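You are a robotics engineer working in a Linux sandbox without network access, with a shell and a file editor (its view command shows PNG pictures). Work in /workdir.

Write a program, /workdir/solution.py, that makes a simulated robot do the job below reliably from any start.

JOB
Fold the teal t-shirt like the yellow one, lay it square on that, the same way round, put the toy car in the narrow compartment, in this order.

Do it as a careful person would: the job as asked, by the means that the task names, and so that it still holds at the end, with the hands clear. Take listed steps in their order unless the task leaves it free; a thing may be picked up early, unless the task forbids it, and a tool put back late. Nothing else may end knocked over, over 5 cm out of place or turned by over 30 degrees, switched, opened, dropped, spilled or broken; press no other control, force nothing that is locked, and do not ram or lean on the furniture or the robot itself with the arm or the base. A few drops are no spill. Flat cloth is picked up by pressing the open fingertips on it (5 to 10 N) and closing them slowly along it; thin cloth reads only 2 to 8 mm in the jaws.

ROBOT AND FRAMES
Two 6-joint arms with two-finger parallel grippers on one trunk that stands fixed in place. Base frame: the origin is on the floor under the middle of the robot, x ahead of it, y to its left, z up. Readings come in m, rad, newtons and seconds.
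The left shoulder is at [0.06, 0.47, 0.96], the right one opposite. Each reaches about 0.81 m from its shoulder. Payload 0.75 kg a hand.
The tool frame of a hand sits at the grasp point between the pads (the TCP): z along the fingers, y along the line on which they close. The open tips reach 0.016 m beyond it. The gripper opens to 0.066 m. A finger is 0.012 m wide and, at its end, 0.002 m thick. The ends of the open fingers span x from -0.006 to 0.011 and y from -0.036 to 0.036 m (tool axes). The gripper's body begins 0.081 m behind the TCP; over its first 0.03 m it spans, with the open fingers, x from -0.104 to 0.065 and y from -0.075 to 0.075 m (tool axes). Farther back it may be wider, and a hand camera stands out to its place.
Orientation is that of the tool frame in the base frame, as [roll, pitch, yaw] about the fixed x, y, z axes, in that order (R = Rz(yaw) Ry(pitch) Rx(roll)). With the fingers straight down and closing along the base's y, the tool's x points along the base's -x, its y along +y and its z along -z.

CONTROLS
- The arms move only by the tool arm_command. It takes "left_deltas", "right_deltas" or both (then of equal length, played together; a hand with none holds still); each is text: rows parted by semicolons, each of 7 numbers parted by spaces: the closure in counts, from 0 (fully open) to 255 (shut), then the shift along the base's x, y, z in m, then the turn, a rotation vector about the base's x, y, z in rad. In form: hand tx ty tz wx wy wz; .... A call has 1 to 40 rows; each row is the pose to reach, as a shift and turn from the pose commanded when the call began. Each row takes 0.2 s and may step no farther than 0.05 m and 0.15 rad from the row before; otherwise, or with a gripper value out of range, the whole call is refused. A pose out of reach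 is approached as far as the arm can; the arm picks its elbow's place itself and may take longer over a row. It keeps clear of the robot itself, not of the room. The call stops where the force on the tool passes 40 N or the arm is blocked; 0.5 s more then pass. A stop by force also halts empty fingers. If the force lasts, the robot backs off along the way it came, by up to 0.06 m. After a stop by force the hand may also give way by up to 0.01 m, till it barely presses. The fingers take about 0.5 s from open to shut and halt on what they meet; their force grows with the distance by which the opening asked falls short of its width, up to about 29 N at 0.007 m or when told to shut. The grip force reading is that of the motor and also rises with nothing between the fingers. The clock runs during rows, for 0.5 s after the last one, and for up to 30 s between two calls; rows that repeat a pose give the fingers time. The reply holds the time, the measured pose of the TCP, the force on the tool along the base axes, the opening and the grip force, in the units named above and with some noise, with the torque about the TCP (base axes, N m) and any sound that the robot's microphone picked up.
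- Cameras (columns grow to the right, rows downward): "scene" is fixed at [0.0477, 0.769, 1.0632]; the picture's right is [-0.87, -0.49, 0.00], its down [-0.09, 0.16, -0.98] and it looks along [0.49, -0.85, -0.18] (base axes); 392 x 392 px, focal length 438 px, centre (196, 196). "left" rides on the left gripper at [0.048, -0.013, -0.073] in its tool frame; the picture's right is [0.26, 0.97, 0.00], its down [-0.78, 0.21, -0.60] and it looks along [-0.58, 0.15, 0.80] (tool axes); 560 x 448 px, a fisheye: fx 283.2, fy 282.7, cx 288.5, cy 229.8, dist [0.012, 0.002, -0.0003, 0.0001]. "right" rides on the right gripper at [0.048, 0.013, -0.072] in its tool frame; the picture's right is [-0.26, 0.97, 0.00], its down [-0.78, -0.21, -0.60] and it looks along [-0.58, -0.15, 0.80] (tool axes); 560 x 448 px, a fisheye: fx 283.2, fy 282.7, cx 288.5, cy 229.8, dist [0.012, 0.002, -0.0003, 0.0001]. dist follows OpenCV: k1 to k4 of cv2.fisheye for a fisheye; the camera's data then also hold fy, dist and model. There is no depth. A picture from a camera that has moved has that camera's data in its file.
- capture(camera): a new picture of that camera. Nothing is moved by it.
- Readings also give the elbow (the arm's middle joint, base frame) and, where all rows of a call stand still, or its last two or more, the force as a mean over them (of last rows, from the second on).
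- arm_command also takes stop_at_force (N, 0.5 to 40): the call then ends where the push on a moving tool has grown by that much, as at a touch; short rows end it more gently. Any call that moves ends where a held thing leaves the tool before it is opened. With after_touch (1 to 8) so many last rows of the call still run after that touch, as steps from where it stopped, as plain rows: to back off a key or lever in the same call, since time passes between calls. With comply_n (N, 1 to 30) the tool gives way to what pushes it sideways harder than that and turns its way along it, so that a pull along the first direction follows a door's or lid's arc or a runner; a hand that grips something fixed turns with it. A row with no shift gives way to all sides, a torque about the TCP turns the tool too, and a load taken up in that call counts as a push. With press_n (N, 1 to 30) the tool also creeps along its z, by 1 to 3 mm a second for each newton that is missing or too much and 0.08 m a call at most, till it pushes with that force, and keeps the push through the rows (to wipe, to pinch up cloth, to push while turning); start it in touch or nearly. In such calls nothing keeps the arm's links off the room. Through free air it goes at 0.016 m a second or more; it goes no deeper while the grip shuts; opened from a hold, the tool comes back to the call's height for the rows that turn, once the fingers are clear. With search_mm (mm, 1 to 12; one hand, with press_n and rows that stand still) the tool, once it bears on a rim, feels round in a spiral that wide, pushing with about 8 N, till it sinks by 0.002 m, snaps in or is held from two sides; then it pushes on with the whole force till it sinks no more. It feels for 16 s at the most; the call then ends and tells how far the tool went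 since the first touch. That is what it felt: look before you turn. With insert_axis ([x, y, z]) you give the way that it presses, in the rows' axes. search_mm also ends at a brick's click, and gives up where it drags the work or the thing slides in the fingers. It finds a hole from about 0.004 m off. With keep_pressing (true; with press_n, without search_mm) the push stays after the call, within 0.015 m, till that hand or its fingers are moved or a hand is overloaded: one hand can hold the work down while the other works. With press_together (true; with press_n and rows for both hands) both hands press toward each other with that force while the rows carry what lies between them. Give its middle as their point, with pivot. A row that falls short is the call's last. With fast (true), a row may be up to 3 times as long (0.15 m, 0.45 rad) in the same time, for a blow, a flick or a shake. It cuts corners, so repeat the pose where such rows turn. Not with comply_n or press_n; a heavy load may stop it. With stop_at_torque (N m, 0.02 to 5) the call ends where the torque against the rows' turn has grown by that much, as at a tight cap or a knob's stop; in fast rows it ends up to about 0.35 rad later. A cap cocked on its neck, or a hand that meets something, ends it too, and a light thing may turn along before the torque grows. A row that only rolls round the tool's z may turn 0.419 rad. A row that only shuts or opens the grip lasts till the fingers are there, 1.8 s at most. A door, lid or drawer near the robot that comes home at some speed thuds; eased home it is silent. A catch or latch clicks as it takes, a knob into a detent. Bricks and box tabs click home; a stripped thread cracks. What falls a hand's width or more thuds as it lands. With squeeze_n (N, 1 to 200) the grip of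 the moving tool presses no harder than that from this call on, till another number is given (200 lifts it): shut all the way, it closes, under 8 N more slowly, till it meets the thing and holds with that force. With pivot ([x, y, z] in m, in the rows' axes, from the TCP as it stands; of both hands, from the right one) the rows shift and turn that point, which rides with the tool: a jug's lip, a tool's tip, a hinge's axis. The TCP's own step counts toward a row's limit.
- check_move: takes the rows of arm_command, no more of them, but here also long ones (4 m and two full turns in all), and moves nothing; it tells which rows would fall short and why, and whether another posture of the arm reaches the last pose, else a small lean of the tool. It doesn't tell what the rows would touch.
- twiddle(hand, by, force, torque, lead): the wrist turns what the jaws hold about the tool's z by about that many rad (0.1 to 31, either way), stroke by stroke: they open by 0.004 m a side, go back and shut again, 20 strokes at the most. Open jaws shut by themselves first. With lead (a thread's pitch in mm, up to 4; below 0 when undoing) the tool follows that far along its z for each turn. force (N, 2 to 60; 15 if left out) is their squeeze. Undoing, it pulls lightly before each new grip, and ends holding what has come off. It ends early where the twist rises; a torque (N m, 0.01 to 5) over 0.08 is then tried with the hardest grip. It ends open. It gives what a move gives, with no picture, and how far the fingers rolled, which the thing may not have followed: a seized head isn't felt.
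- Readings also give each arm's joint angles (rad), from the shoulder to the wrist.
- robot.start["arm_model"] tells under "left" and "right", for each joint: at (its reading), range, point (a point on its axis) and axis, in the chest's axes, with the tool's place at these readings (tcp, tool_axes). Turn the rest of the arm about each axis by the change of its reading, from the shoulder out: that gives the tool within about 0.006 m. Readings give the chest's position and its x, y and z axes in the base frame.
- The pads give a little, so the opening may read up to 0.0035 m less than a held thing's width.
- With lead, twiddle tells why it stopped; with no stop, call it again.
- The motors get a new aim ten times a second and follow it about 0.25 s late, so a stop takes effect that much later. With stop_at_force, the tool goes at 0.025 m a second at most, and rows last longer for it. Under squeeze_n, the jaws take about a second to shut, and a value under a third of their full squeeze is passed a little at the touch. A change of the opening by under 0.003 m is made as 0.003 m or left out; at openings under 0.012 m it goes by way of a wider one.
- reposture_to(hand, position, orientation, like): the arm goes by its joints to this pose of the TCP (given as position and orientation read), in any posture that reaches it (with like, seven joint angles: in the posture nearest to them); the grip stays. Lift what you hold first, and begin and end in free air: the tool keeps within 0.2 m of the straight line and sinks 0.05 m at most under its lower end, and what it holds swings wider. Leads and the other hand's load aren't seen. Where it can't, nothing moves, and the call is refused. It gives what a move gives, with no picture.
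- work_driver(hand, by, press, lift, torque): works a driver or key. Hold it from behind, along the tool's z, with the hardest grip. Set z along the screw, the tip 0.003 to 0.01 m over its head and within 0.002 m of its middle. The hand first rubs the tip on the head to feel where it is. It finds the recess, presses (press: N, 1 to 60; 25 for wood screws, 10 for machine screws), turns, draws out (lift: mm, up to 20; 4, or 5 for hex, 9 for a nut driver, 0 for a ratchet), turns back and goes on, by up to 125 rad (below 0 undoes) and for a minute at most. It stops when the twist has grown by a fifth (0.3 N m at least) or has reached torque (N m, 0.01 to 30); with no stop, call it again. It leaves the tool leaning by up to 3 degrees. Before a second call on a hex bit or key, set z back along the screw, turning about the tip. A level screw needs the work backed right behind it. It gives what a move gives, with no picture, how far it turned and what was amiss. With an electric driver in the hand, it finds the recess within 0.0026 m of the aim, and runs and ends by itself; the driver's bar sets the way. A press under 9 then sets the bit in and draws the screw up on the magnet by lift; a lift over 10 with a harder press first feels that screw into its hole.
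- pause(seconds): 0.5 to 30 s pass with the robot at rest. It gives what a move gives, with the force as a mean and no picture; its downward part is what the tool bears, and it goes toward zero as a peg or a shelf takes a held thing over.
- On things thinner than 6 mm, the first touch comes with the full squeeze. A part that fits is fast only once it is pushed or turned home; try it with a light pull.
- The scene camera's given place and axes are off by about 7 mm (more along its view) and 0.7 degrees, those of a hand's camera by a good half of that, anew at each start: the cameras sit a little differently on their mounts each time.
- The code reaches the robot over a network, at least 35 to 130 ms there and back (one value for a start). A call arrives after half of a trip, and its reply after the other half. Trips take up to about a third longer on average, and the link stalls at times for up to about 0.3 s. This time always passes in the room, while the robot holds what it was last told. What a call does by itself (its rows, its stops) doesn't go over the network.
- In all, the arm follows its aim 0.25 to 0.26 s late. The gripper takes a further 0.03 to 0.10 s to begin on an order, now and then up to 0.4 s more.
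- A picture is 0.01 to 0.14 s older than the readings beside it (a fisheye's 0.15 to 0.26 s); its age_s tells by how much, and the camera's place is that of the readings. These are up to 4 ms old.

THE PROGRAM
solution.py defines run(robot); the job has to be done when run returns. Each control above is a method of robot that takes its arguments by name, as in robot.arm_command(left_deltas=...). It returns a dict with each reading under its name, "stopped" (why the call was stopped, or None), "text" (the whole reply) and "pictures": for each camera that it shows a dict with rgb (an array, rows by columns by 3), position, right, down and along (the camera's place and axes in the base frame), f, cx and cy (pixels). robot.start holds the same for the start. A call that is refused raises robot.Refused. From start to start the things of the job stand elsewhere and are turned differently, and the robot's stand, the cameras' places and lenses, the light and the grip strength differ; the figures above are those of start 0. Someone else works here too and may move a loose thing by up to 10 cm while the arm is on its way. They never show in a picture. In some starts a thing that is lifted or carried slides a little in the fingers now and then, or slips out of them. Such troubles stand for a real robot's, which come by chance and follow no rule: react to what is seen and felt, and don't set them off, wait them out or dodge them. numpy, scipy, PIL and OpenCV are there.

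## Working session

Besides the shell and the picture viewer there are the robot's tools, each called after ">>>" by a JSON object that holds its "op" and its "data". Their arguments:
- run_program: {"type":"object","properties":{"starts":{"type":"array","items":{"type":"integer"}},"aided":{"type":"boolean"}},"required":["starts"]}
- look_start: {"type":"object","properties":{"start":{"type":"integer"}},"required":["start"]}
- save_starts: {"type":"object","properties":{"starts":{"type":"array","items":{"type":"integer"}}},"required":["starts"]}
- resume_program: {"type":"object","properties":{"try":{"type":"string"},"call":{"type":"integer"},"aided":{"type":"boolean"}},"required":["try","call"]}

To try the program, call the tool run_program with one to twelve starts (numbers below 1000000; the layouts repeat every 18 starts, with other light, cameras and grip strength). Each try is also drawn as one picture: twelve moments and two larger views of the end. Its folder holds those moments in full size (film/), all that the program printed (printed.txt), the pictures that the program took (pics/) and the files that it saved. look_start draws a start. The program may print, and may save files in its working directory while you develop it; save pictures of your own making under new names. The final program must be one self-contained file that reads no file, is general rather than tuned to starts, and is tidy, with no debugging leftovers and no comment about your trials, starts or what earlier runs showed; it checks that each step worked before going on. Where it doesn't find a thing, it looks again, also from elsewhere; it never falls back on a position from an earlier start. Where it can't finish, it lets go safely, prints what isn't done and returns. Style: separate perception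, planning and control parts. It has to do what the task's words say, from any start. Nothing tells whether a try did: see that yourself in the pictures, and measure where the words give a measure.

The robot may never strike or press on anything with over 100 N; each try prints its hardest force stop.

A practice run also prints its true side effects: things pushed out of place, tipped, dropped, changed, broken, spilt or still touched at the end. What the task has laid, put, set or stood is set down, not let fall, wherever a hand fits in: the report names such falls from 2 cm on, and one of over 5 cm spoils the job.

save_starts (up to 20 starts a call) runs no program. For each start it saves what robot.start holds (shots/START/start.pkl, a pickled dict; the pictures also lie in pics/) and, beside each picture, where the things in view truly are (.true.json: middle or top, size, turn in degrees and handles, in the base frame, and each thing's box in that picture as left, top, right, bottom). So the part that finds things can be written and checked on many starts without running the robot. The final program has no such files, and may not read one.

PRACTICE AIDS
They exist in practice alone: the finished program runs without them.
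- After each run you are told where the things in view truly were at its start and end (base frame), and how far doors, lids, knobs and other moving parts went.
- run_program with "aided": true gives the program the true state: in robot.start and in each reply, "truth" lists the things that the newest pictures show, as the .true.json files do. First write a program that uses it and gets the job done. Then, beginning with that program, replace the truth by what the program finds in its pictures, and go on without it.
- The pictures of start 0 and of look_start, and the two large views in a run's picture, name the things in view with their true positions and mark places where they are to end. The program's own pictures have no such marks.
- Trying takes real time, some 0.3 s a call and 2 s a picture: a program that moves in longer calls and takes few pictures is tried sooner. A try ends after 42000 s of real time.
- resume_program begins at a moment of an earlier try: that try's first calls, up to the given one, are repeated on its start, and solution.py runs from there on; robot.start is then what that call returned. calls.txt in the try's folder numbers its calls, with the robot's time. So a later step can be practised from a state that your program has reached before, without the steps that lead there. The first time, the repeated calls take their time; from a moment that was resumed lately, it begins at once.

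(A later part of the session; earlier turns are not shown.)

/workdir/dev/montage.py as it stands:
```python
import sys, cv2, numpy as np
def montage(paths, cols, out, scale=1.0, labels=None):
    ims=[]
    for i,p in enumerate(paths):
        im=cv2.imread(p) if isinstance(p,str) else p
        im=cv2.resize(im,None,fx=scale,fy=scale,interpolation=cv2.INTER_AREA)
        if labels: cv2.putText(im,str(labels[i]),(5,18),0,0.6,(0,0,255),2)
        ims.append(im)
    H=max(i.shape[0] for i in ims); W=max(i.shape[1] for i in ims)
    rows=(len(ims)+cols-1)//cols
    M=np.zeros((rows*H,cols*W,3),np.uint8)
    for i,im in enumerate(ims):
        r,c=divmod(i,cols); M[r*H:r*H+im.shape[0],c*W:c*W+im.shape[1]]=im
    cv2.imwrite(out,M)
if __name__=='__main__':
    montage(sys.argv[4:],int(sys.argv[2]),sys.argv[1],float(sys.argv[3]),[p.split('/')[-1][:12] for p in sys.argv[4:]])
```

```bash
cd /workdir && cat solution.py && wc -l src/*.py dev/*.py && cat dev/steps.py
```

```text
import sys; sys.path.insert(0,'/workdir/dev')
from steps import *
def run(robot):
    b,w=setup(robot); mark(b,'setup')
    curtain_fold(b,w); mark(b,'fold1')
    second_fold(b,w); mark(b,'fold2')
    half_fold(b,w,int(startno()==3)); mark(b,'fold3')
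  206 src/a_geometry.py
  192 src/b1_calibration.py
  189 src/b2_things.py
  110 src/b3_shirt.py
   51 src/c_planning.py
  168 src/d_control.py
   96 dev/ba.py
  170 dev/base.py
    1 dev/dry.py
   17 dev/fric.py
  164 dev/h.py
   23 dev/layouts.py
   60 dev/lines.py
   16 dev/montage.py
   20 dev/mv.py
    5 dev/raw.py
    7 dev/show.py
   78 dev/steps.py
   14 dev/t_cal.py
   23 dev/t_col.py
   15 dev/t_kin.py
    9 dev/t_th.py
   12 dev/t_w.py
    5 dev/t_w2.py
    5 dev/t_x.py
   10 dev/t_y.py
   15 dev/top.py
   23 dev/tv.py
   19 dev/viz.py
 1723 total
from h import *
def hang_xy(w): return np.array([w.x0+0.14,min(w.y0+0.17,0.18)])
def side_view(b,w,a,zc=0.93):
    xy=hang_xy(w); y=b.arms['right'].bearing(xy)+d(a)
    return Pose(np.append(xy+[0,-0.03]-along(y)*0.18,zc+0.04),tool_axes(y,d(65)))
def first_pinch(b,w):
    L=b.arms['left']
    V=see(b,(w.x0+0.17,w.table.left-0.15)); o=shirt_outline(V)
    cs=[c for c in outline_corners(o) if c.sharpness>d(60)]; c=min(cs,key=lambda c:L.radius(c.place))
    log('NOTE corner',c)
    p=c.place+0.012*c.inward; yaw=heading(c.inward)
    yaw=min((yaw,wrap(yaw+np.pi)),key=lambda y:abs(wrap(y-L.bearing(p))))
    b.travel(opening=0.066,right=side_view(b,w,45))
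    return pinchp(b,lift=0,left=pinching(L,p,yaw))
def hang(b,w,zc=0.93):
    L,R=b.arms['left'],b.arms['right']; xy=hang_xy(w)
    top=reaching(L,np.append(xy,zc+0.41),L.bearing(xy),least=d(60))
    mid=reaching(L,np.append((b.aim['left'].tip[:2]+xy)/2,1.1),L.bearing(xy),least=d(30))
    b.move(step=0.04,left=[Pose(b.aim['left'].tip+UP*0.04,b.aim['left'].R),mid,top]); wait(b,1.0); V=[view(b,'right',False)]
    A,B=side_view(b,w,45),side_view(b,w,-40); M=side_view(b,w,0); M=Pose(M.tip,tool_axes(R.bearing(xy),d(42)))
    qs=[R.inverse(p) for p in (b.aim['right'],B)]; log('NOTE q',np.degrees(qs).round())
    b.move(step=0.04,turn=0.13,right=[M,B]); V.append(view(b,'right'))
    top=b.pose('left').tip; E=hanging_ends(V,top); e=max(E,key=lambda e:dist(e,top))-UP*0.004; log('NOTE ends',np.round(E,3).tolist(),'holder',top)
    G=tool_axes(R.bearing(xy)-d(35),d(78))
    b.move(step=0.03,opening=0.055,right=[Pose(e-0.06*G[:,2],G),Pose(e-0.02*G[:,2],G),Pose(e+0.008*G[:,2],G)])
    b.set_opening(['right'],SHUT,2); view(b,'right',False)
    span=dist(b.pose('left').tip,e); b.holding['right']=b.width['right']>EMPTY_WIDTH
    log('PINCH air',b.width['right'],'span',span); return span
def both(b,legs,yaws,step=0.028):
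    P={h:[reaching(b.arms[h],above(l[k][:2],l[k][2]),(l[k][3] if len(l[k])>3 else yaws[k])) for l in legs] for k,h in enumerate(HANDS)}
    log('NOTE margins',{h:[round(b.arms[h].margin(p),2) for p in P[h]] for h in P}); b.move(step=step,**P)
def diagonal_lay(b,w,span,drop=0.285):
    g=span-0.02; x0,y0=w.x0,w.y0+0.05*(w.y0<0); xe=np.clip(x0+0.015,0.27,0.35); yaws=(d(-45),d(60))
    leg=lambda x,h:((x,y0+g,h),(x,y0,h))
    both(b,[((x0+0.17,y0+0.33,0.5),(x0+0.17,y0+0.03,0.26)),leg(xe+0.23,drop+0.05),leg(xe+0.275,drop+0.02),leg(xe+0.195,drop-0.07),leg(xe+0.035,0.06),leg(xe,0.02)],yaws)
def side_hold(b,w,tilt=0):
    L=b.arms['left']; V=see(b,(w.x0+0.15,w.y0+0.2),(-25,)); o=shirt_outline(V); H=b.pose('right').tip[:2]
    cs=[c for c in outline_corners(o) if c.sharpness>d(55)]; c=max(cs,key=lambda c:c.place[0]-0.3*c.place[1]); p=c.place+0.012*c.inward
    log('NOTE B',c,dist(p,H)); yaw=wrap(heading(c.inward)+np.pi)
    if not pinchp(b,lift=0,left=pinching(L,p,yaw)): return
    w.yawB=yaw+np.pi/2+d(20)-heading(p-H); return True
def yaw_of(P): return heading(-perp(P.R[:2,1]))
def curtain_fold(b,w,tilt=0):
    xf=max(w.x0+0.005,0.26); y0=w.y0+0.012; y1=y0+0.258; xa=xf+0.083+0.231; w.xf=xf
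    l,r=b.pose('left').tip,b.pose('right').tip; yl=yaw_of(b.aim['left']); yaws=(yl+d(110)-heading(l-r),d(65)); sh=0.025
    leg=lambda x,h,dx=0.0,k=1:((x,y1+sh*k,h+0.095),(x-dx,y0+sh*k,h))
    both(b,[((l[0]-0.02,l[1]+0.02,0.06,yl),(r[0]+0.01,r[1],0.05)),((xf+0.25,y1-0.02,0.33,(yl+yaws[0])/2),(xf+0.12,y0+sh,0.24)),leg(xa-0.02,0.39,0.06),leg(xa+0.04,0.38,0.07)],yaws,0.035)
    both(b,[leg(xa-0.04,0.305,0.02),leg(xa-0.12,0.225,0,0.7),((xf+0.03,y1,0.18),(xf+0.03,y0,0.085)),((xf-0.027,y1,0.14),(xf-0.015,y0,0.04)),
        ((xf+0.03,y1,0.10),(xf+0.01,y0,0.034)),((xf+0.095,y1,0.05),(xf+0.03,y0,0.025)),((xf+0.132,y1,0.018),(xf+0.04,y0,0.014))],yaws)
    release(b,list(HANDS),0.025)
def pinch_retry(b,plan,tries=3,**kw):
    """plan(k) -> {hand: Pose}"""
    for k in range(tries):
        P={h:p for h,p in plan(k).items() if not b.holding[h]}
        if pinchp(b,lift=0,**P,**kw): return
        release(b,[h for h in P if not b.holding[h]],0.03,0.04)
    raise Failure('pinch')
def second_fold(b,w):
    L,R=b.arms['left'],b.arms['right']; b.travel(right=PARK)
    V=see(b,(w.x0+0.11,w.y0+0.18)); o=shirt_outline(V); lie=fit_pattern(o,OPEN_SIDE); th=lie.angle; log('NOTE lie',lie)
    q=lie.pattern(o); edge=[q[abs(q[:,1]-k)<0.004,0].min() for k in (0.03,0.1,0.2,0.3)]; log('NOTE edge',np.round(edge,3))
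    cr,cl=corner_near(o,lie.table(HEM_CORNER)),corner_near(o,lie.table(SLEEVE_TIP)); log('NOTE corners',cr,cl)
    pr=lambda k:cr.place+(0.016+0.005*k)*cr.inward; pl=lambda k:cl.place+(0.012+0.005*k)*cl.inward
    yl=wrap(heading(cl.inward)+np.pi); yr=heading(cr.inward)-np.pi/2
    pinch_retry(b,lambda k:dict(left=pinching(L,pl(k),yl),right=pinching(R,pr(k),yr)),opening=0.024)
    sr,sl=lie.pattern(b.pose('right').tip),lie.pattern(b.pose('left').tip); f=0.083
    def leg(k,hl,hr): return (tuple(lie.table((f+(sl[0]-f)*k,sl[1])))+(hl,),tuple(lie.table((f+(sr[0]-f)*k,sr[1])))+(hr,))
    both(b,[leg(0.97,0.025,0.014),leg(0.6,0.065,0.026),leg(0,0.08,0.034),leg(-0.6,0.06,0.028),leg(-0.97,0.022,0.015)],(yl,yr),0.022)
    release(b,list(HANDS),0.025); b.travel(right=PARK)
def half_fold(b,w,var=0):
    L=b.arms['left']; V=see(b,(w.x0+0.07,w.y0+0.18))
    o=shirt_outline(V); k=block_around(o,0).facing(np.pi/2); log('NOTE strip',k); u=along(k.yaw); q=k.local(o)
    mid=q[abs(q[:,1])<0.01,0]; hem,n=k.centre+u*mid.min(),k.centre+u*mid.max()
    ins=(0.009,0.017)[var]; yaw=k.yaw-(np.pi,np.pi/2)[var]
    pinch_retry(b,lambda j:dict(left=pinching(L,n-(ins+0.004*j)*u,yaw)),opening=0.024); p=b.pose('left').tip[:2]
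    e=hem+ins*u; way=[(0.01,0.025),(0.15,0.06),(0.5,0.075),(0.85,0.06),(1,0.025)]
    b.move(step=0.022,left=[reaching(L,above(p+(e-p)*k,h),yaw) for k,h in way])
    release(b,['left'],0.024); see(b,(w.x0+0.07,w.y0+0.1),height=0.35)
```

```bash
cd /workdir && cat dev/h.py && cat src/d_control.py && cat src/c_planning.py
```

```text
import sys,os,glob,pickle,time
sys.path.insert(0,'/workdir/dev')
for _f in sorted(glob.glob(os.environ.get('SRC','/workdir/src')+'/*.py')): exec(compile(open(_f).read(),_f,'exec'),globals())
np.set_printoptions(suppress=True,linewidth=200,precision=4)
from montage import montage
d=np.radians
MODEL=pickle.load(open('/workdir/shots/0/start.pkl','rb'))['arm_model']
T0=time.time(); STATES={}; SHOTS=[]
def log(*a):
    with open('log.txt','a') as f: print(*a,file=f)
def key(reply): return (round(reply['time_s'],1),)+tuple(np.round(reply['left_position'],2))+tuple(np.round(reply['right_position'],2))
def trace(b,paths):
    o=b.reply
    for h in paths:
        P=b.pose(h)
        log(f"  t={o['time_s']:.1f} ({time.time()-T0:.0f}s) {h} tip={P.tip.round(4)} e={((P.tip-b.aim[h].tip)*1000).round(1)} eR={np.degrees(rotvec(P.R@b.aim[h].R.T)).round(1)} w={b.width[h]} gf={b.grip_force[h]} F={o[h+'_wrist_force']}",(o['stopped'] or '')[:90], 'SHORT '+o['text'][o['text'].find('short')-60:][:200] if 'short' in o['text'] else '')
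    STATES[o['time_s']]=dict(sent=dict(b.sent),aim=dict(b.aim),lag=dict(b.lag),opening=dict(b.opening),read=dict(b.read))
    pickle.dump({t:{k:{h:tuple(v) if isinstance(v,tuple) else v for h,v in x.items()} for k,x in s.items()} for t,s in STATES.items()},open('states.pkl','wb'))
def startno(): return int(os.getcwd().split('start')[-1])
def body(robot,cal=True):
    b=Body(robot,robot.start.get('arm_model') or MODEL); s=startno()
    if cal:
        f=f'/workdir/cal/{s}.pkl'
        X=pickle.load(open(f if os.path.exists(f) else f'/workdir/runs/004_start{s}/cal.pkl','rb'))[0]
        for h in HANDS: b.arms[h].errors=X[h]; b.restart(h)
    t=robot.start['time_s']
    if t>0:
        for f in sorted(glob.glob(f'/workdir/runs/*_start{s}/states.pkl'))[::-1]:
            S=pickle.load(open(f,'rb')); ts=[x for x in S if x<=t+0.15]
            if ts and t-max(ts)<4 and all(dist(S[max(ts)]['read'][h][0],b.read[h].tip)<0.003 for h in HANDS):
                x=S[max(ts)]; b.lag=x['lag']; b.opening=x['opening']; b.sent={h:Pose(*x['sent'][h]) for h in HANDS}; b.aim={h:Pose(*x['aim'][h]) for h in HANDS}; log('state from',f,max(ts)); break
        for h in HANDS: b.holding[h]=b.opening[h]==SHUT and b.width[h]>0.001
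    return b
def shot(b,h,settle=True):
    if settle and h!='scene': b.take(b.robot.pause(seconds=0.5))
    o=b.robot.capture(camera=h); pic=o['pictures'][h]
    rec=dict(side=h,pic=pic,truth=o.get('truth'),read={k:tuple(v) for k,v in b.read.items()},w=dict(b.width),errors=b.arms[h].errors.copy() if h in HANDS else None)
    SHOTS.append(rec); pickle.dump(SHOTS,open('log.pkl','wb'))
    for t in o.get('truth') or []:
        if t['name'].startswith('teal'): log('  shot',len(SHOTS)-1,h,'truth',t.get('own_corners'),t.get('neck'),t.get('lies_open'),t.get('top_z'))
    return rec
def teal(rec):
    for t in rec['truth'] or []:
        if t['name'].startswith('teal'): return t
def fit(b,h,tip,yaw,free=True):
    a=b.arms[h]; tip=np.array(tip,float); best=None
    for lean in d(np.arange(0,50 if tip[2]<0.85 else 90,2.5)):
        P=Pose(tip,tool_axes(yaw,lean,a.bearing(tip) if free else yaw)); m=a.margin(P)
        if m>0.15: return P
        if best is None or m>best[0]: best=(m,P)
    log('LOW margin',h,tip,best[0]); return best[1]
def pinch(b,h,xy,yaw,opening=0.035,force=8,rows=6,lift=0.03,R=None,z=0):
    a=b.arms[h]
    if R is None:
        best=None
        for lean in d(np.arange(0,50,2.5)):
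            s=1 if np.cos(yaw-a.bearing(xy))>0 else -1
            R=tool_axes(yaw,s*lean); m=min(a.margin(Pose(above(xy,k),R)) for k in (-0.01,0.06))
            if best is None or m>best[0]: best=(m,R)
            if m>0.15: break
        R=best[1]
    b.travel(opening=opening,**{h:Pose(above(xy,0.07+z),R)})
    b.move(step=0.02,**{h:Pose(above(xy,0.022+z),R)})
    e=b.pose(h).tip-b.aim[h].tip; e[2]=0
    depth=force*a.radius(xy)**2/310
    b.move(step=0.008,**{h:Pose(above(xy,z-depth)-e,R)})
    b.set_opening([h],SHUT,rows)
    if lift: b.move(step=0.015,**{h:Pose(above(xy,lift+z),R)})
    b.holding[h]=b.width[h]>EMPTY_WIDTH
    log('PINCH',h,xy,b.width[h],b.grip_force[h]); return b.holding[h]
def cam_of(rec):
    c=Camera(rec['pic'])
    if rec['side'] in HANDS:
        a=Arm(MODEL[rec['side']],np.array([0,0,0.96])); a.errors=rec['errors']; r=Pose(*rec['read'][rec['side']]); t=a.true_pose(r); M=t.R@r.R.T
        c.p=t.tip+M@(c.p+c.R@a.errors[15:18]-r.tip); c.R=M@c.R@rot(a.errors[12:15])
    return c
def sync(b):
    for h,s in zip(HANDS,(1,-1)):
        P=Pose(np.array([0.36,0.3*s,1.08]),tool_axes(0))
        b.take(b.robot.reposture_to(hand=h,position=tcp(P).tolist(),orientation=Rotation.from_matrix(P.R).as_euler('xyz').tolist()))
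        b.sent[h]=P; b.aim[h]=b.pose(h)
def look(b,*pts,h='left',yaw=0):
    for p in pts:
        b.travel(opening=0.066,**{h:fit(b,h,p,d(yaw))}); r=shot(b,h)
    return r
PARK=Pose(np.array([0.3,-0.25,1.0]),tool_axes(d(30)))
def slide(b,h,p,q,yaw,turn,force=6,opening=0.066,z=0.003):
    a=b.arms[h]; p=np.array(p,float); q=np.array(q,float)
    b.travel(opening=opening,**{h:Pose(above(p,0.06),tool_axes(yaw))})
    dep=lambda x: z-force*a.radius(x)**2/310
    b.move(step=0.012,**{h:Pose(above(p,dep(p)),tool_axes(yaw))})
    b.move(step=0.02,turn=0.08,**{h:Pose(above(q,dep(q)),tool_axes(yaw+turn))})
    b.move(**{h:Pose(above(q,0.07),tool_axes(yaw+turn))})
def release(b,hands,opening=0.03,up=0.08):
    b.set_opening(hands,opening); b.move(**{h:Pose(b.aim[h].tip+UP*up,b.aim[h].R) for h in hands})
def pinch_R(b,h,xy,yaw):
    a=b.arms[h]; best=None
    for lean in d(np.arange(0,50,2.5)):
        s=1 if np.cos(yaw-a.bearing(xy))>0 else -1
        R=tool_axes(yaw,s*lean); m=min(a.margin(Pose(above(xy,k),R)) for k in (-0.01,0.06))
        if best is None or m>best[0]: best=(m,R)
        if m>0.15: break
    if best[0]<0.05: log('LOW pinch',h,xy,best[0])
    return best[1]
def pinch2(b,opening=0.03,force=7,rows=5,lift=0.02,**T):
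    """T: hand -> (xy,yaw) or (xy,R)"""
    R={h:pinch_R(b,h,*T[h]) if np.ndim(T[h][1])==0 else T[h][1] for h in T}; P=lambda z,e=None:{h:Pose(above(T[h][0],z[h] if isinstance(z,dict) else z)-(e[h] if e else 0),R[h]) for h in T}
    b.travel(opening=opening,**P(0.075)); b.move(step=0.02,**P(0.025))
    e={h:b.pose(h).tip-b.aim[h].tip for h in T}
    for h in T: e[h][:2]+=along(b.arms[h].bearing(T[h][0]))*0.02*max(b.arms[h].radius(T[h][0])-0.4,0)
    b.move(step=0.009,**P({h:0.002-force*b.arms[h].radius(T[h][0])**2/310 for h in T},e))
    b.set_opening(list(T),SHUT,rows)
    at={h:b.pose(h).tip for h in T}
    if lift: b.move(step=0.015,**P(lift))
    for h in T: b.holding[h]=b.width[h]>EMPTY_WIDTH; log('PINCH',h,T[h][0],'at',at[h],b.width[h],b.grip_force[h])
DEBUG={}
def view(b,h,settle=True):
    r=shot(b,h,settle); v=View(r['pic'],b.arms[h],b.read[h]); v.truth=r['truth']; return v
def view_of(r):
    a=Arm(MODEL[r['side']],np.array([0,0,0.96])); a.errors=r['errors']; return View(r['pic'],a,Pose(*r['read'][r['side']]))
SURVEY=[((0.36,0.30,1.12),0,0,0),((0.44,0.42,1.05),60,0,0),((0.42,0.38,1.0),20,25,-90),((0.40,0.25,1.0),-20,25,90),((0.34,0.2,0.92),-10,0,0),((0.42,0.26,1.10),-80,0,0),((0.56,0.25,1.08),-150,22,-25),((0.52,0.22,1.05),-30,15,-25)]
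class W: pass
def setup(robot):
    """body + world; surveys at time 0, else loads the world of an earlier run of this start"""
    s=startno(); f=f'/workdir/cal/{s}.pkl'; g=f'/workdir/cal/w{s}.pkl'; w=W()
    if robot.start['time_s']==0:
        b=body(robot,os.path.exists(g)); sync(b)
        if not os.path.exists(g):
            V=[]
            for p,yaw,lean,to in SURVEY:
                b.travel(**{h:Pose(np.array(p)*[1,k,1],tool_axes(d(yaw*k),d(lean),d(to*k))) for h,k in zip(HANDS,(1,-1))})
                V+=[view(b,'left'),view(b,'right',False)]
            sent=dict(b.sent); T=calibrate(V,[b.arms[h] for h in HANDS])
            for h in HANDS: b.aim[h]=b.pose(h)
            pile=find_pile(V); box=find_box(V,pile)
            X=dict(table=T,pile=pile,box=box,comp=find_compartment(V,box),car=find_car(V),lid=find_lid(V,box))
            pickle.dump(({h:b.arms[h].errors for h in HANDS},tuple(T)),open(f,'wb')); pickle.dump({k:v and tuple(v) for k,v in X.items()},open(g,'wb'))
            os.rename('log.pkl','survey.pkl'); SHOTS.clear()
    else: b=body(robot)
    for k,v in pickle.load(open(g,'rb')).items(): setattr(w,k,v and (Table if k=='table' else Block)(*v))
    c=w.box.corners(); w.x0=w.table.near; w.y0=max(-0.05,c[:,1].max()+0.04 if c[np.argmax(c[:,1]),0]<w.x0+0.38 else -1)
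    log('NOTE world',w.table,w.y0)
    return b,w
def runno(): return int(os.path.basename(os.getcwd())[:3])
def see(b,target,yaws=(-25,20),height=0.45,h='left'):
    V=[]
    for y in yaws:
        b.travel(opening=0.066,**{h:viewing(b.arms[h],np.array(target)+perp(along(0))*y*0.002,height,d(y))}); V.append(view(b,h))
    return V
def press_depth(b,h,xy,force): return force*b.arms[h].radius(xy)**2/310
def pinchp(b,opening=0.03,force=7,rows=5,lift=0.02,**P):
    """P: hand -> Pose on the cloth"""
    up=lambda z,e=None:{h:Pose(P[h].tip+UP*(z[h] if isinstance(z,dict) else z)-(e[h] if e else 0),P[h].R) for h in P}
    b.travel(opening=opening,**up(0.075)); b.move(step=0.02,**up(0.025))
    e={h:b.pose(h).tip-b.aim[h].tip for h in P}
    for h in P: e[h][:2]+=along(b.arms[h].bearing(P[h].tip))*0.02*max(b.arms[h].radius(P[h].tip)-0.4,0)
    b.move(step=0.009,**up({h:0.002-press_depth(b,h,P[h].tip,force) for h in P},e))
    b.set_opening(list(P),SHUT,rows)
    at={h:b.pose(h).tip for h in P}
    if lift: b.move(step=0.015,**up(lift))
    for h in P: b.holding[h]=b.width[h]>EMPTY_WIDTH; log('PINCH',h,P[h].tip,'at',at[h],b.width[h],b.grip_force[h])
    return all(b.holding[h] for h in P)
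def wait(b,s): b.take(b.robot.pause(seconds=s)); b.check_holds()
def mark(b,name): log('NOTE MARK',name,'t=',b.reply['time_s'],f'real {time.time()-T0:.0f}')
# =====================================================================================
# Control
# =====================================================================================

ROW_SHIFT, ROW_TURN, ROWS_PER_CALL = 0.048, 0.145, 40
SHUT = 0.0


class Slipped(Failure):
    """What a hand held has left its fingers."""


class Body:
    """Moves the hands in true coordinates, and keeps the newest readings."""

    def __init__(self, robot, model=None):
        self.robot = robot
        chest = np.array(robot.start["chest position"])
        model = model or robot.start["arm_model"]
        self.arms = {h: Arm(model[h], chest) for h in HANDS}
        self.take(robot.start)
        self.opening = {h: self.width[h] if self.width[h] > 0.012 else SHUT for h in HANDS}
        self.holding = {h: False for h in HANDS}
        self.sent, self.aim, self.lag = {}, {}, {}
        for hand in HANDS:
            self.restart(hand)

    def take(self, reply):
        self.reply, self.read, self.width, self.grip_force = reply, {}, {}, {}
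        for hand in HANDS:
            R = Rotation.from_euler("xyz", reply[hand + "_orientation"]).as_matrix()
            self.read[hand] = Pose(np.array(reply[hand + "_position"]) + TIP * R[:, 2], R)
            self.width[hand] = reply[hand + "_width"]
            self.grip_force[hand] = reply[hand + "_finger_force"]

    def restart(self, hand):
        """Go on from the measured pose, which the robot takes as its command after a stop."""
        self.sent[hand], self.aim[hand] = self.read[hand], self.pose(hand)
        self.lag[hand] = np.zeros(6)

    def pose(self, hand):
        return self.arms[hand].true_pose(self.read[hand])

    def commands(self, hand, path):
        """The poses to command for a true path: joint errors and friction are allowed for."""
        arm, lag, poses = self.arms[hand], self.lag[hand], []
        before = arm.inverse(self.aim[hand])
        for pose in path:
            q = arm.inverse(pose)
            if q is None:
                raise Failure(f"the {hand} arm does not reach {np.round(pose.tip, 2)}")
            step = q - (q if before is None else before)
            lifting = np.array([0.004, 0.0042 * abs(arm.gravity_torque(q)[1]), 0.014, 0.004, 0.005, 0.005])
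            lowering = np.array([0.004, 0.0, 0.002, 0.004, 0.003, 0.005])
            lag = np.clip(lag + 4 * step, -lifting, lowering)
            poses.append((arm.forward(q - arm.joint_error(q) + lag), lag))
            before = q
        return poses

    def play(self, paths, openings=None):
        """Run equally long true paths, one for each hand named, with an opening for each pose."""
        count = len(next(iter(paths.values())))
        openings = {h: (openings or {}).get(h, [self.opening[h]] * count) for h in paths}
        done, stops = 0, 0
        while done < count:
            rest = {h: paths[h][done:] for h in paths}
            commands = {h: self.commands(h, rest[h]) for h in paths}
            rows, index = {h: [] for h in paths}, []
            last = dict(self.sent)
            for i in range(count - done):
                parts = max(rows_needed(last[h], commands[h][i][0]) for h in paths)
                if index and len(index) + parts > ROWS_PER_CALL:
                    break
                for h in paths:
                    rows[h] += [(between(last[h], commands[h][i][0], (k + 1) / parts), openings[h][done + i])
                                for k in range(parts)]
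                    last[h] = commands[h][i][0]
                index += [i] * parts
            reply = self.robot.arm_command(**{h + "_deltas": row_text(self.sent[h], rows[h]) for h in paths})
            self.take(reply)
            reached = index[-1]
            if reply["stopped"]:
                reached = index[min(stop_row(reply["stopped"], len(index)), len(index)) - 1]
            for h in paths:
                self.sent[h], self.lag[h] = commands[h][reached]
                self.aim[h], self.opening[h] = rest[h][reached], openings[h][done + reached]
            trace(self, paths)
            if not reply["stopped"]:
                done += reached + 1
                continue
            for h in paths:
                self.restart(h)
            self.check_holds()
            stops += 1
            if stops > 3:
                raise Failure("an arm is blocked: " + reply["stopped"])
            done += reached
        self.check_holds()

    def check_holds(self):
        lost = [h for h in HANDS if self.holding[h] and self.width[h] < EMPTY_WIDTH]
        for hand in lost:
            self.holding[hand] = False
        if lost:
            raise Slipped(f"the {' and the '.join(lost)} hand lost its hold")

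    def move(self, step=0.028, turn=0.1, opening=None, **ways):
        """Move the hands named along straight lines through their poses, leg by leg together."""
        ways = {h: [way] if isinstance(way, Pose) else list(way) for h, way in ways.items()}
        paths, at = {h: [] for h in ways}, dict(self.aim)
        for leg in zip(*ways.values()):
            ends = dict(zip(ways, leg))
            count = max(rows_needed(at[h], ends[h], step, turn) for h in ways)
            for h in ways:
                paths[h] += [between(at[h], ends[h], (i + 1) / count) for i in range(count)]
            at.update(ends)
        self.play(paths, None if opening is None else {h: [opening] * len(paths[h]) for h in ways})

    def travel(self, opening=None, **ends):
        """Move the hands named to their poses by turning each joint evenly."""
        spans = {}
        for h, end in ends.items():
            spans[h] = self.arms[h].inverse(self.aim[h]), self.arms[h].inverse(end)
            if spans[h][0] is None or self.arms[h].margin(end) < 0:
                raise Failure(f"the {h} arm does not reach {np.round(end.tip, 2)}")
        count = 1
        for h, (a, b) in spans.items():
            coarse = [self.arms[h].forward(a + (b - a) * t) for t in np.linspace(0, 1, 7)]
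            count = max(count, max(rows_needed(p, q, 0.04 / 6, 0.125 / 6) for p, q in zip(coarse, coarse[1:])))
        paths = {h: [self.arms[h].forward(a + (b - a) * (i + 1) / count) for i in range(count)]
                 for h, (a, b) in spans.items()}
        self.play(paths, None if opening is None else {h: [opening] * count for h in ends})

    def set_opening(self, hands, opening, rows=1):
        """Open or shut the fingers where they are."""
        paths = {h: [Pose(self.aim[h].tip + UP * 0.0002 * (i % 2 - 1), self.aim[h].R) for i in range(rows + 1)]
                 for h in hands}
        ramps = {h: list(np.linspace(self.opening[h], opening, rows + 1)[1:]) + [opening] for h in hands}
        for hand in hands:
            self.holding[hand] = False
        self.play(paths, ramps)


EMPTY_WIDTH = 0.0007


def rows_needed(a, b, shift=ROW_SHIFT, turn=ROW_TURN):
    travel = max(dist(a.tip, b.tip), dist(tcp(a), tcp(b)))
    return int(max(np.ceil(travel / shift), np.ceil(np.linalg.norm(rotvec(b.R @ a.R.T)) / turn), 1))


def tcp(pose):
    return pose.tip - TIP * pose.R[:, 2]


def row_text(origin, rows):
    lines = []
    for pose, opening in rows:
        closure = int(round(255 * np.clip(1 - opening / FULL_OPENING, 0, 1)))
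        change = np.r_[tcp(pose) - tcp(origin), rotvec(pose.R @ origin.R.T)]
        lines.append(f"{closure} " + " ".join(f"{x:.5f}" for x in change))
    return "; ".join(lines)


def stop_row(text, default):
    words = str(text).split()
    numbers = [b for a, b in zip(words, words[1:]) if a == "row" and b.rstrip(":;,").isdigit()]
    return int(numbers[0].rstrip(":;,")) if numbers else default
# =====================================================================================
# Planning
# =====================================================================================

HAND_HULL = np.array([(x, y, -0.097) for x, y in (
    (0.065, 0.0), (0.065, 0.04), (0.065, -0.04), (0.035, 0.075), (0.035, -0.075),
    (-0.04, 0.075), (-0.04, -0.075), (-0.104, 0.03), (-0.104, -0.03))] + [(0.01, 0.0, -0.05)])
GOOD_MARGIN = 0.15


def clearance(pose, obstacles):
    """How far the gripper's body stays off the table and off these blocks."""
    points = pose.tip + HAND_HULL @ pose.R.T
    gaps = [np.maximum(points[:, 2] - block.top, block.distance(points)).min() for block in obstacles]
    return min(gaps + [points[:, 2].min() - TABLE_Z])


def reaching(arm, tip, yaw, toward=None, least=0.0):
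    """The pose at `tip` that leans least, toward the arm's bearing unless told otherwise."""
    tip = np.asarray(tip, float)
    toward = arm.bearing(tip) if toward is None else toward
    most = 50 + 400 * np.clip(tip[2] - TABLE_Z - 0.04, 0, 0.15)
    poses = [Pose(tip, tool_axes(yaw, lean, toward)) for lean in np.arange(least, rad(most), rad(2))]
    return max(poses, key=lambda pose: min(arm.margin(pose), GOOD_MARGIN))


def pinching(arm, place, yaw, height=0.0):
    """The pose for a pinch: it leans only so that both fingertips stay level."""
    toward = yaw if np.cos(yaw - arm.bearing(place)) > 0 else yaw + np.pi
    R = reaching(arm, above(place, height - 0.012), yaw, toward).R
    lower_corner = -0.006 * np.clip(R[2, 0] / 0.15, -1, 1) * R[:, 0]
    return Pose(above(place, height) - lower_corner, R)


def viewing(arm, target, height, yaw):
    """A pose whose camera sees the target from that height, clear of the fingers."""
    wanted = np.asarray(target)[:2] - along(yaw) * (0.25 * height - 0.048)
    tip = above(arm.shoulder[:2] + unit(wanted - arm.shoulder[:2]) * np.clip(arm.radius(wanted), 0.25, 0.56),
                height - 0.089)
    return reaching(arm, tip, yaw, least=np.arctan2(max(arm.radius(wanted) - 0.56, 0), height))


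def from_the_side(arm, point):
    """The tool's axes for taking hanging cloth at a point: as level as the arm allows."""
    def worth(option):
        R = tool_axes(arm.bearing(point) + option[0], option[1])
        margin = min(arm.margin(Pose(point + ahead * R[:, 2], R)) for ahead in (-0.08, 0.02))
        return 20 * min(margin, 0.25) + option[1] - 0.2 * abs(option[0] + 0.1)

    turn, lean = max(itertools.product(rad(np.arange(-40, 41, 10)), rad(np.arange(40, 81, 5))), key=worth)
    return tool_axes(arm.bearing(point) + turn, lean)
```

>>> {"op": "resume_program", "data": {"try": "024_start0", "call": 32, "aided": true}}

```text
start 0: the program ran to its end; ended at 125 s after 38 calls; force stops 0; side effects: none; picture: runs/025_start0/film.png
truly, at the start (base frame, m): teal t-shirt middle [0.573, 0.34, 0.762], its own corners (two of the hem, then the upper outer ends) [[0.488, 0.322, 0.742], [0.578, 0.256, 0.741], [0.635, 0.278, 0.741], [0.464, 0.392, 0.741]], the middle of its top edge [0.634, 0.346, 0.742], 26% lying open; toy car middle [0.475, -0.253, 0.759], turned 115.0 degrees
truly, at the end (base frame, m): teal t-shirt middle [0.402, -0.001, 0.759], its own corners (two of the hem, then the upper outer ends) [[0.47, -0.09, 0.752], [0.4, -0.105, 0.752], [0.413, -0.001, 0.766], [0.361, 0.033, 0.748]], the middle of its top edge [0.411, -0.082, 0.762], 23% lying open; toy car middle [0.475, -0.253, 0.759], turned 115.0 degrees; narrow compartment top [0.601, -0.318, 0.77], turned -82.0 degrees; small glue bottle middle [0.485, -0.52, 0.793], turned -90.0 degrees; round paste brush middle [0.396, -0.554, 0.757], turned 0.0 degrees; spare roller sleeve middle [0.563, -0.495, 0.77], turned 90.0 degrees; pink gift box middle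 [0.721, -0.301, 0.774], turned -82.0 degrees
```

>>> {"op": "resume_program", "data": {"try": "024_start3", "call": 32, "aided": true}}

```text
start 3: the program crashed; ended at 88 s after 11 calls; force stops 0; side effects: none; picture: runs/026_start3/film.png
truly, at the start (base frame, m): teal t-shirt middle [0.517, 0.339, 0.762], its own corners (two of the hem, then the upper outer ends) [[0.431, 0.33, 0.742], [0.514, 0.255, 0.741], [0.572, 0.271, 0.741], [0.414, 0.402, 0.741]], the middle of its top edge [0.578, 0.339, 0.742], 25% lying open; toy car middle [0.376, -0.192, 0.759], turned 142.0 degrees; narrow compartment top [0.493, -0.311, 0.77], turned -75.0 degrees; pink gift box middle [0.611, -0.28, 0.774], turned -75.0 degrees; folded yellow t-shirt middle [0.643, -0.271, 0.774], turned -75.0 degrees; folded white t-shirt middle [0.643, -0.268, 0.754], turned -75.0 degrees
truly, at the end (base frame, m): teal t-shirt middle [0.362, 0.13, 0.749], its own corners (two of the hem, then the upper outer ends) [[0.446, -0.074, 0.742], [0.289, -0.061, 0.75], [0.389, 0.231, 0.749], [0.497, 0.206, 0.741]], the middle of its top edge [0.378, 0.24, 0.748], 62% lying open; toy car middle [0.376, -0.192, 0.759], turned 142.0 degrees; narrow compartment top [0.493, -0.311, 0.77], turned -75.0 degrees; pink gift box middle [0.611, -0.28, 0.774], turned -75.0 degrees; small glue bottle middle [0.385, -0.52, 0.793], turned -90.0 degrees; spare roller sleeve middle [0.463, -0.495, 0.77], turned 90.0 degrees; round paste brush middle [0.296, -0.554, 0.757], turned 0.0 degrees; folded yellow t-shirt middle [0.643, -0.271, 0.774], turned -75.0 degrees; small glue bottle middle [0.385, -0.592, 0.793], turned -70.0 degrees; spare roller sleeve middle [0.463,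 -0.558, 0.77], turned 90.0 degrees; folded white t-shirt middle [0.643, -0.268, 0.754], turned -75.0 degrees
Traceback (most recent call last):
  File "solution.py", line 6, in run
    second_fold(b,w); mark(b,'fold2')
    ~~~~~~~~~~~^^^^^
  File "/workdir/dev/steps.py", line 64, in second_fold
    yl=wrap(heading(cl.inward)+np.pi); yr=heading(cr.inward)-np.pi/2
                    ^^^^^^^^^
AttributeError: 'NoneType' object has no attribute 'inward'
```

```bash
cd /workdir; for r in 025_start0 026_start3; do echo == $r; grep -E "PINCH|stopped|SHORT|NOTE" runs/$r/log.txt | cut -c1-260; done; cat dev/mv.py; ls runs/025_start0/pics runs/025_start0/film
```

```text
== 025_start0
NOTE world Table(near=np.float64(0.3345271889222652), far=np.float64(1.0124297361570127), left=np.float64(0.47150615609707247)) -0.05
NOTE MARK setup t= 55.6 real 389
NOTE margins {'left': [0.16, 0.18, 0.23, 0.19], 'right': [0.33, 0.17, 0.19, 0.27]}
NOTE margins {'left': [0.24, 0.28, 0.99, 0.93, 0.87, 0.67, 0.52], 'right': [0.27, 0.17, 0.47, 0.49, 0.43, 0.38, 0.34]}
NOTE MARK fold1 t= 70.6 real 626
NOTE lie Lie(origin=array([ 0.4087, -0.063 ]), angle=np.float64(0.1800105881739733), fit=0.96875)
NOTE edge [-0.075 -0.071 -0.042 -0.036]
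NOTE corners Corner(place=array([ 0.5298, -0.0533]), inward=array([-0.6453,  0.7639]), sharpness=np.float64(1.5498570654227324)) Corner(place=array([0.5812, 0.2315]), inward=array([-0.9877, -0.1563]), sharpness=np.float64(1.2646403894473526))
PINCH left [0.5693 0.2297 0.74  ] at [0.5692 0.2281 0.7387] 0.003 7.0
PINCH right [ 0.5238 -0.0374  0.7419] at [ 0.5251 -0.0375  0.7462] 0.0032 2.6
NOTE margins {'left': [0.27, 0.47, 0.68, 0.77, 0.63], 'right': [0.17, 0.17, 0.17, 0.18, 0.17]}
NOTE MARK fold2 t= 96.7 real 794
NOTE strip Block(centre=array([0.3737, 0.0991]), yaw=np.float64(1.8293042305790328), size=array([0.3911, 0.1497]), top=0)
PINCH left [0.3292 0.2671 0.74  ] at [0.33   0.2662 0.7406] 0.0025 8.2
NOTE MARK fold3 t= 124.6 real 963
== 026_start3
NOTE world Table(near=np.float64(0.2363076669325732), far=np.float64(0.8985910902658659), left=np.float64(0.46965536316923484)) -0.05
NOTE MARK setup t= 63.1 real 431
NOTE margins {'left': [0.19, 0.22, 0.22, 0.17], 'right': [0.47, 0.2, 0.27, 0.23]}
NOTE margins {'left': [0.21, 0.44, 1.05, 0.89, 0.78, 0.7, 0.68], 'right': [0.3, 0.3, 0.61, 0.59, 0.55, 0.51, 0.48]}
NOTE MARK fold1 t= 78.7 real 537
NOTE lie Lie(origin=array([ 0.3147, -0.0527]), angle=np.float64(-0.05919287763549619), fit=0.8203125)
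NOTE edge [-0.069 -0.069 -0.055 -0.028]
NOTE corners Corner(place=array([ 0.4443, -0.0648]), inward=array([-0.491 ,  0.8712]), sharpness=np.float64(1.7838772005246568)) None
"""multi-run view: python3 dev/mv.py RUN ids(-1,r2..) cols scale [starts] ; top views relative to the bench"""
from tv import *
runs=sorted([p for a in sys.argv[1].split(',') for p in glob.glob(f'/workdir/runs/{a}*')],key=lambda p:(p.split('/')[-1][:3],int(p.split('start')[-1])))
if len(sys.argv)>5: runs=[p for p in runs if p.split('start')[-1] in sys.argv[5].split(',')]
from layouts import LAY
ims=[]; lab=[]; k=float(sys.argv[4])
for p in runs:
    s=int(p.split('start')[-1]); dx=LAY[s%18][0]; y0={5:0.09,16:0.04}.get(s%18,-0.05)
    if not os.path.exists(p+'/log.pkl'): continue
    L=pickle.load(open(p+'/log.pkl','rb'))
    G=grid(0.26+dx,0.76+dx,y0-0.1,y0+0.5,0.00125/k,0.745)
    for i in sys.argv[2].split(','):
        raw=i.startswith('r'); i=int(i.lstrip('r'))
        if not -len(L)<=i<len(L): ims.append(np.zeros((10,10,3),np.uint8)); lab.append(''); continue
        r=L[i]
        if raw or r['side']=='scene':
            im=bgr(r['pic']['rgb']); f=min(G.shape[0]/im.shape[0],G.shape[1]/im.shape[1]); im=cv2.resize(im,None,fx=f,fy=f,interpolation=cv2.INTER_AREA)
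        else: im=topview(r,G)
        ims.append(im); lab.append(f"{p.split('/')[-1].replace('_start',':')}:{i}")
montage(ims,min(len(ims),int(sys.argv[3])),'/workdir/dev/t.png',1,lab)
runs/025_start0/film:
00_0s.png
01_13s.png
02_20s.png
03_32s.png
04_47s.png
05_62s.png
06_68s.png
07_83s.png
08_97s.png
09_108s.png
10_116s.png
11_125s.png

runs/025_start0/pics:
052_left.json
052_left.png
055_left.json
055_left.png
069_left.json
069_left.png
073_left.json
073_left.png
085_left.json
085_left.png
089_left.json
089_left.png
```

View /workdir/runs/025_start0/film.png

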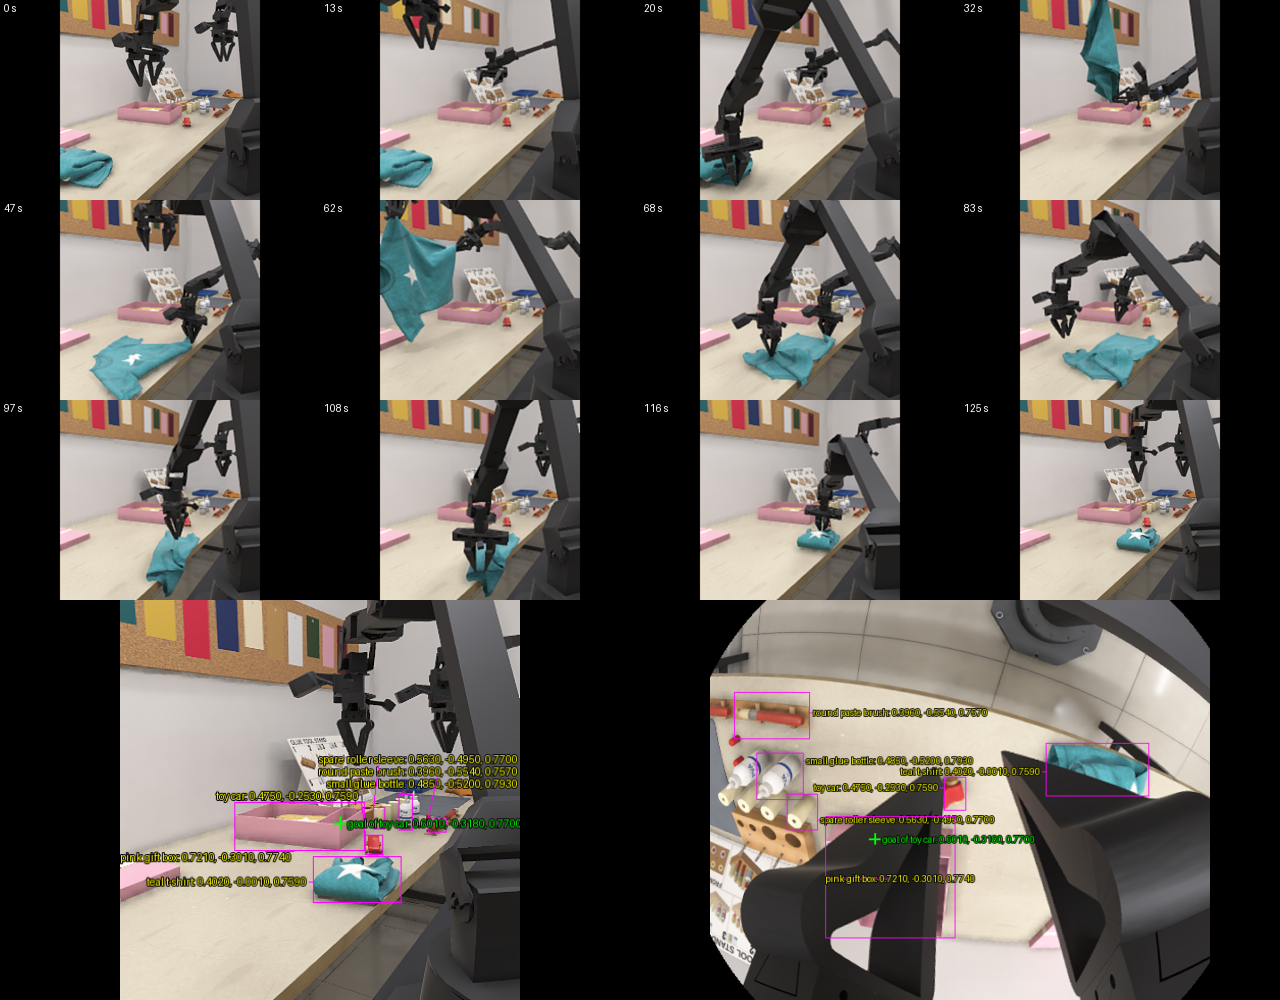

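```bash
cd /workdir && python3 dev/mv.py 025,026 0,1,2,3,4,5 4 0.8 && python3 -c "
from PIL import Image; print(Image.open('dev/t.png').size)"
```

```text
(1540, 960)
```

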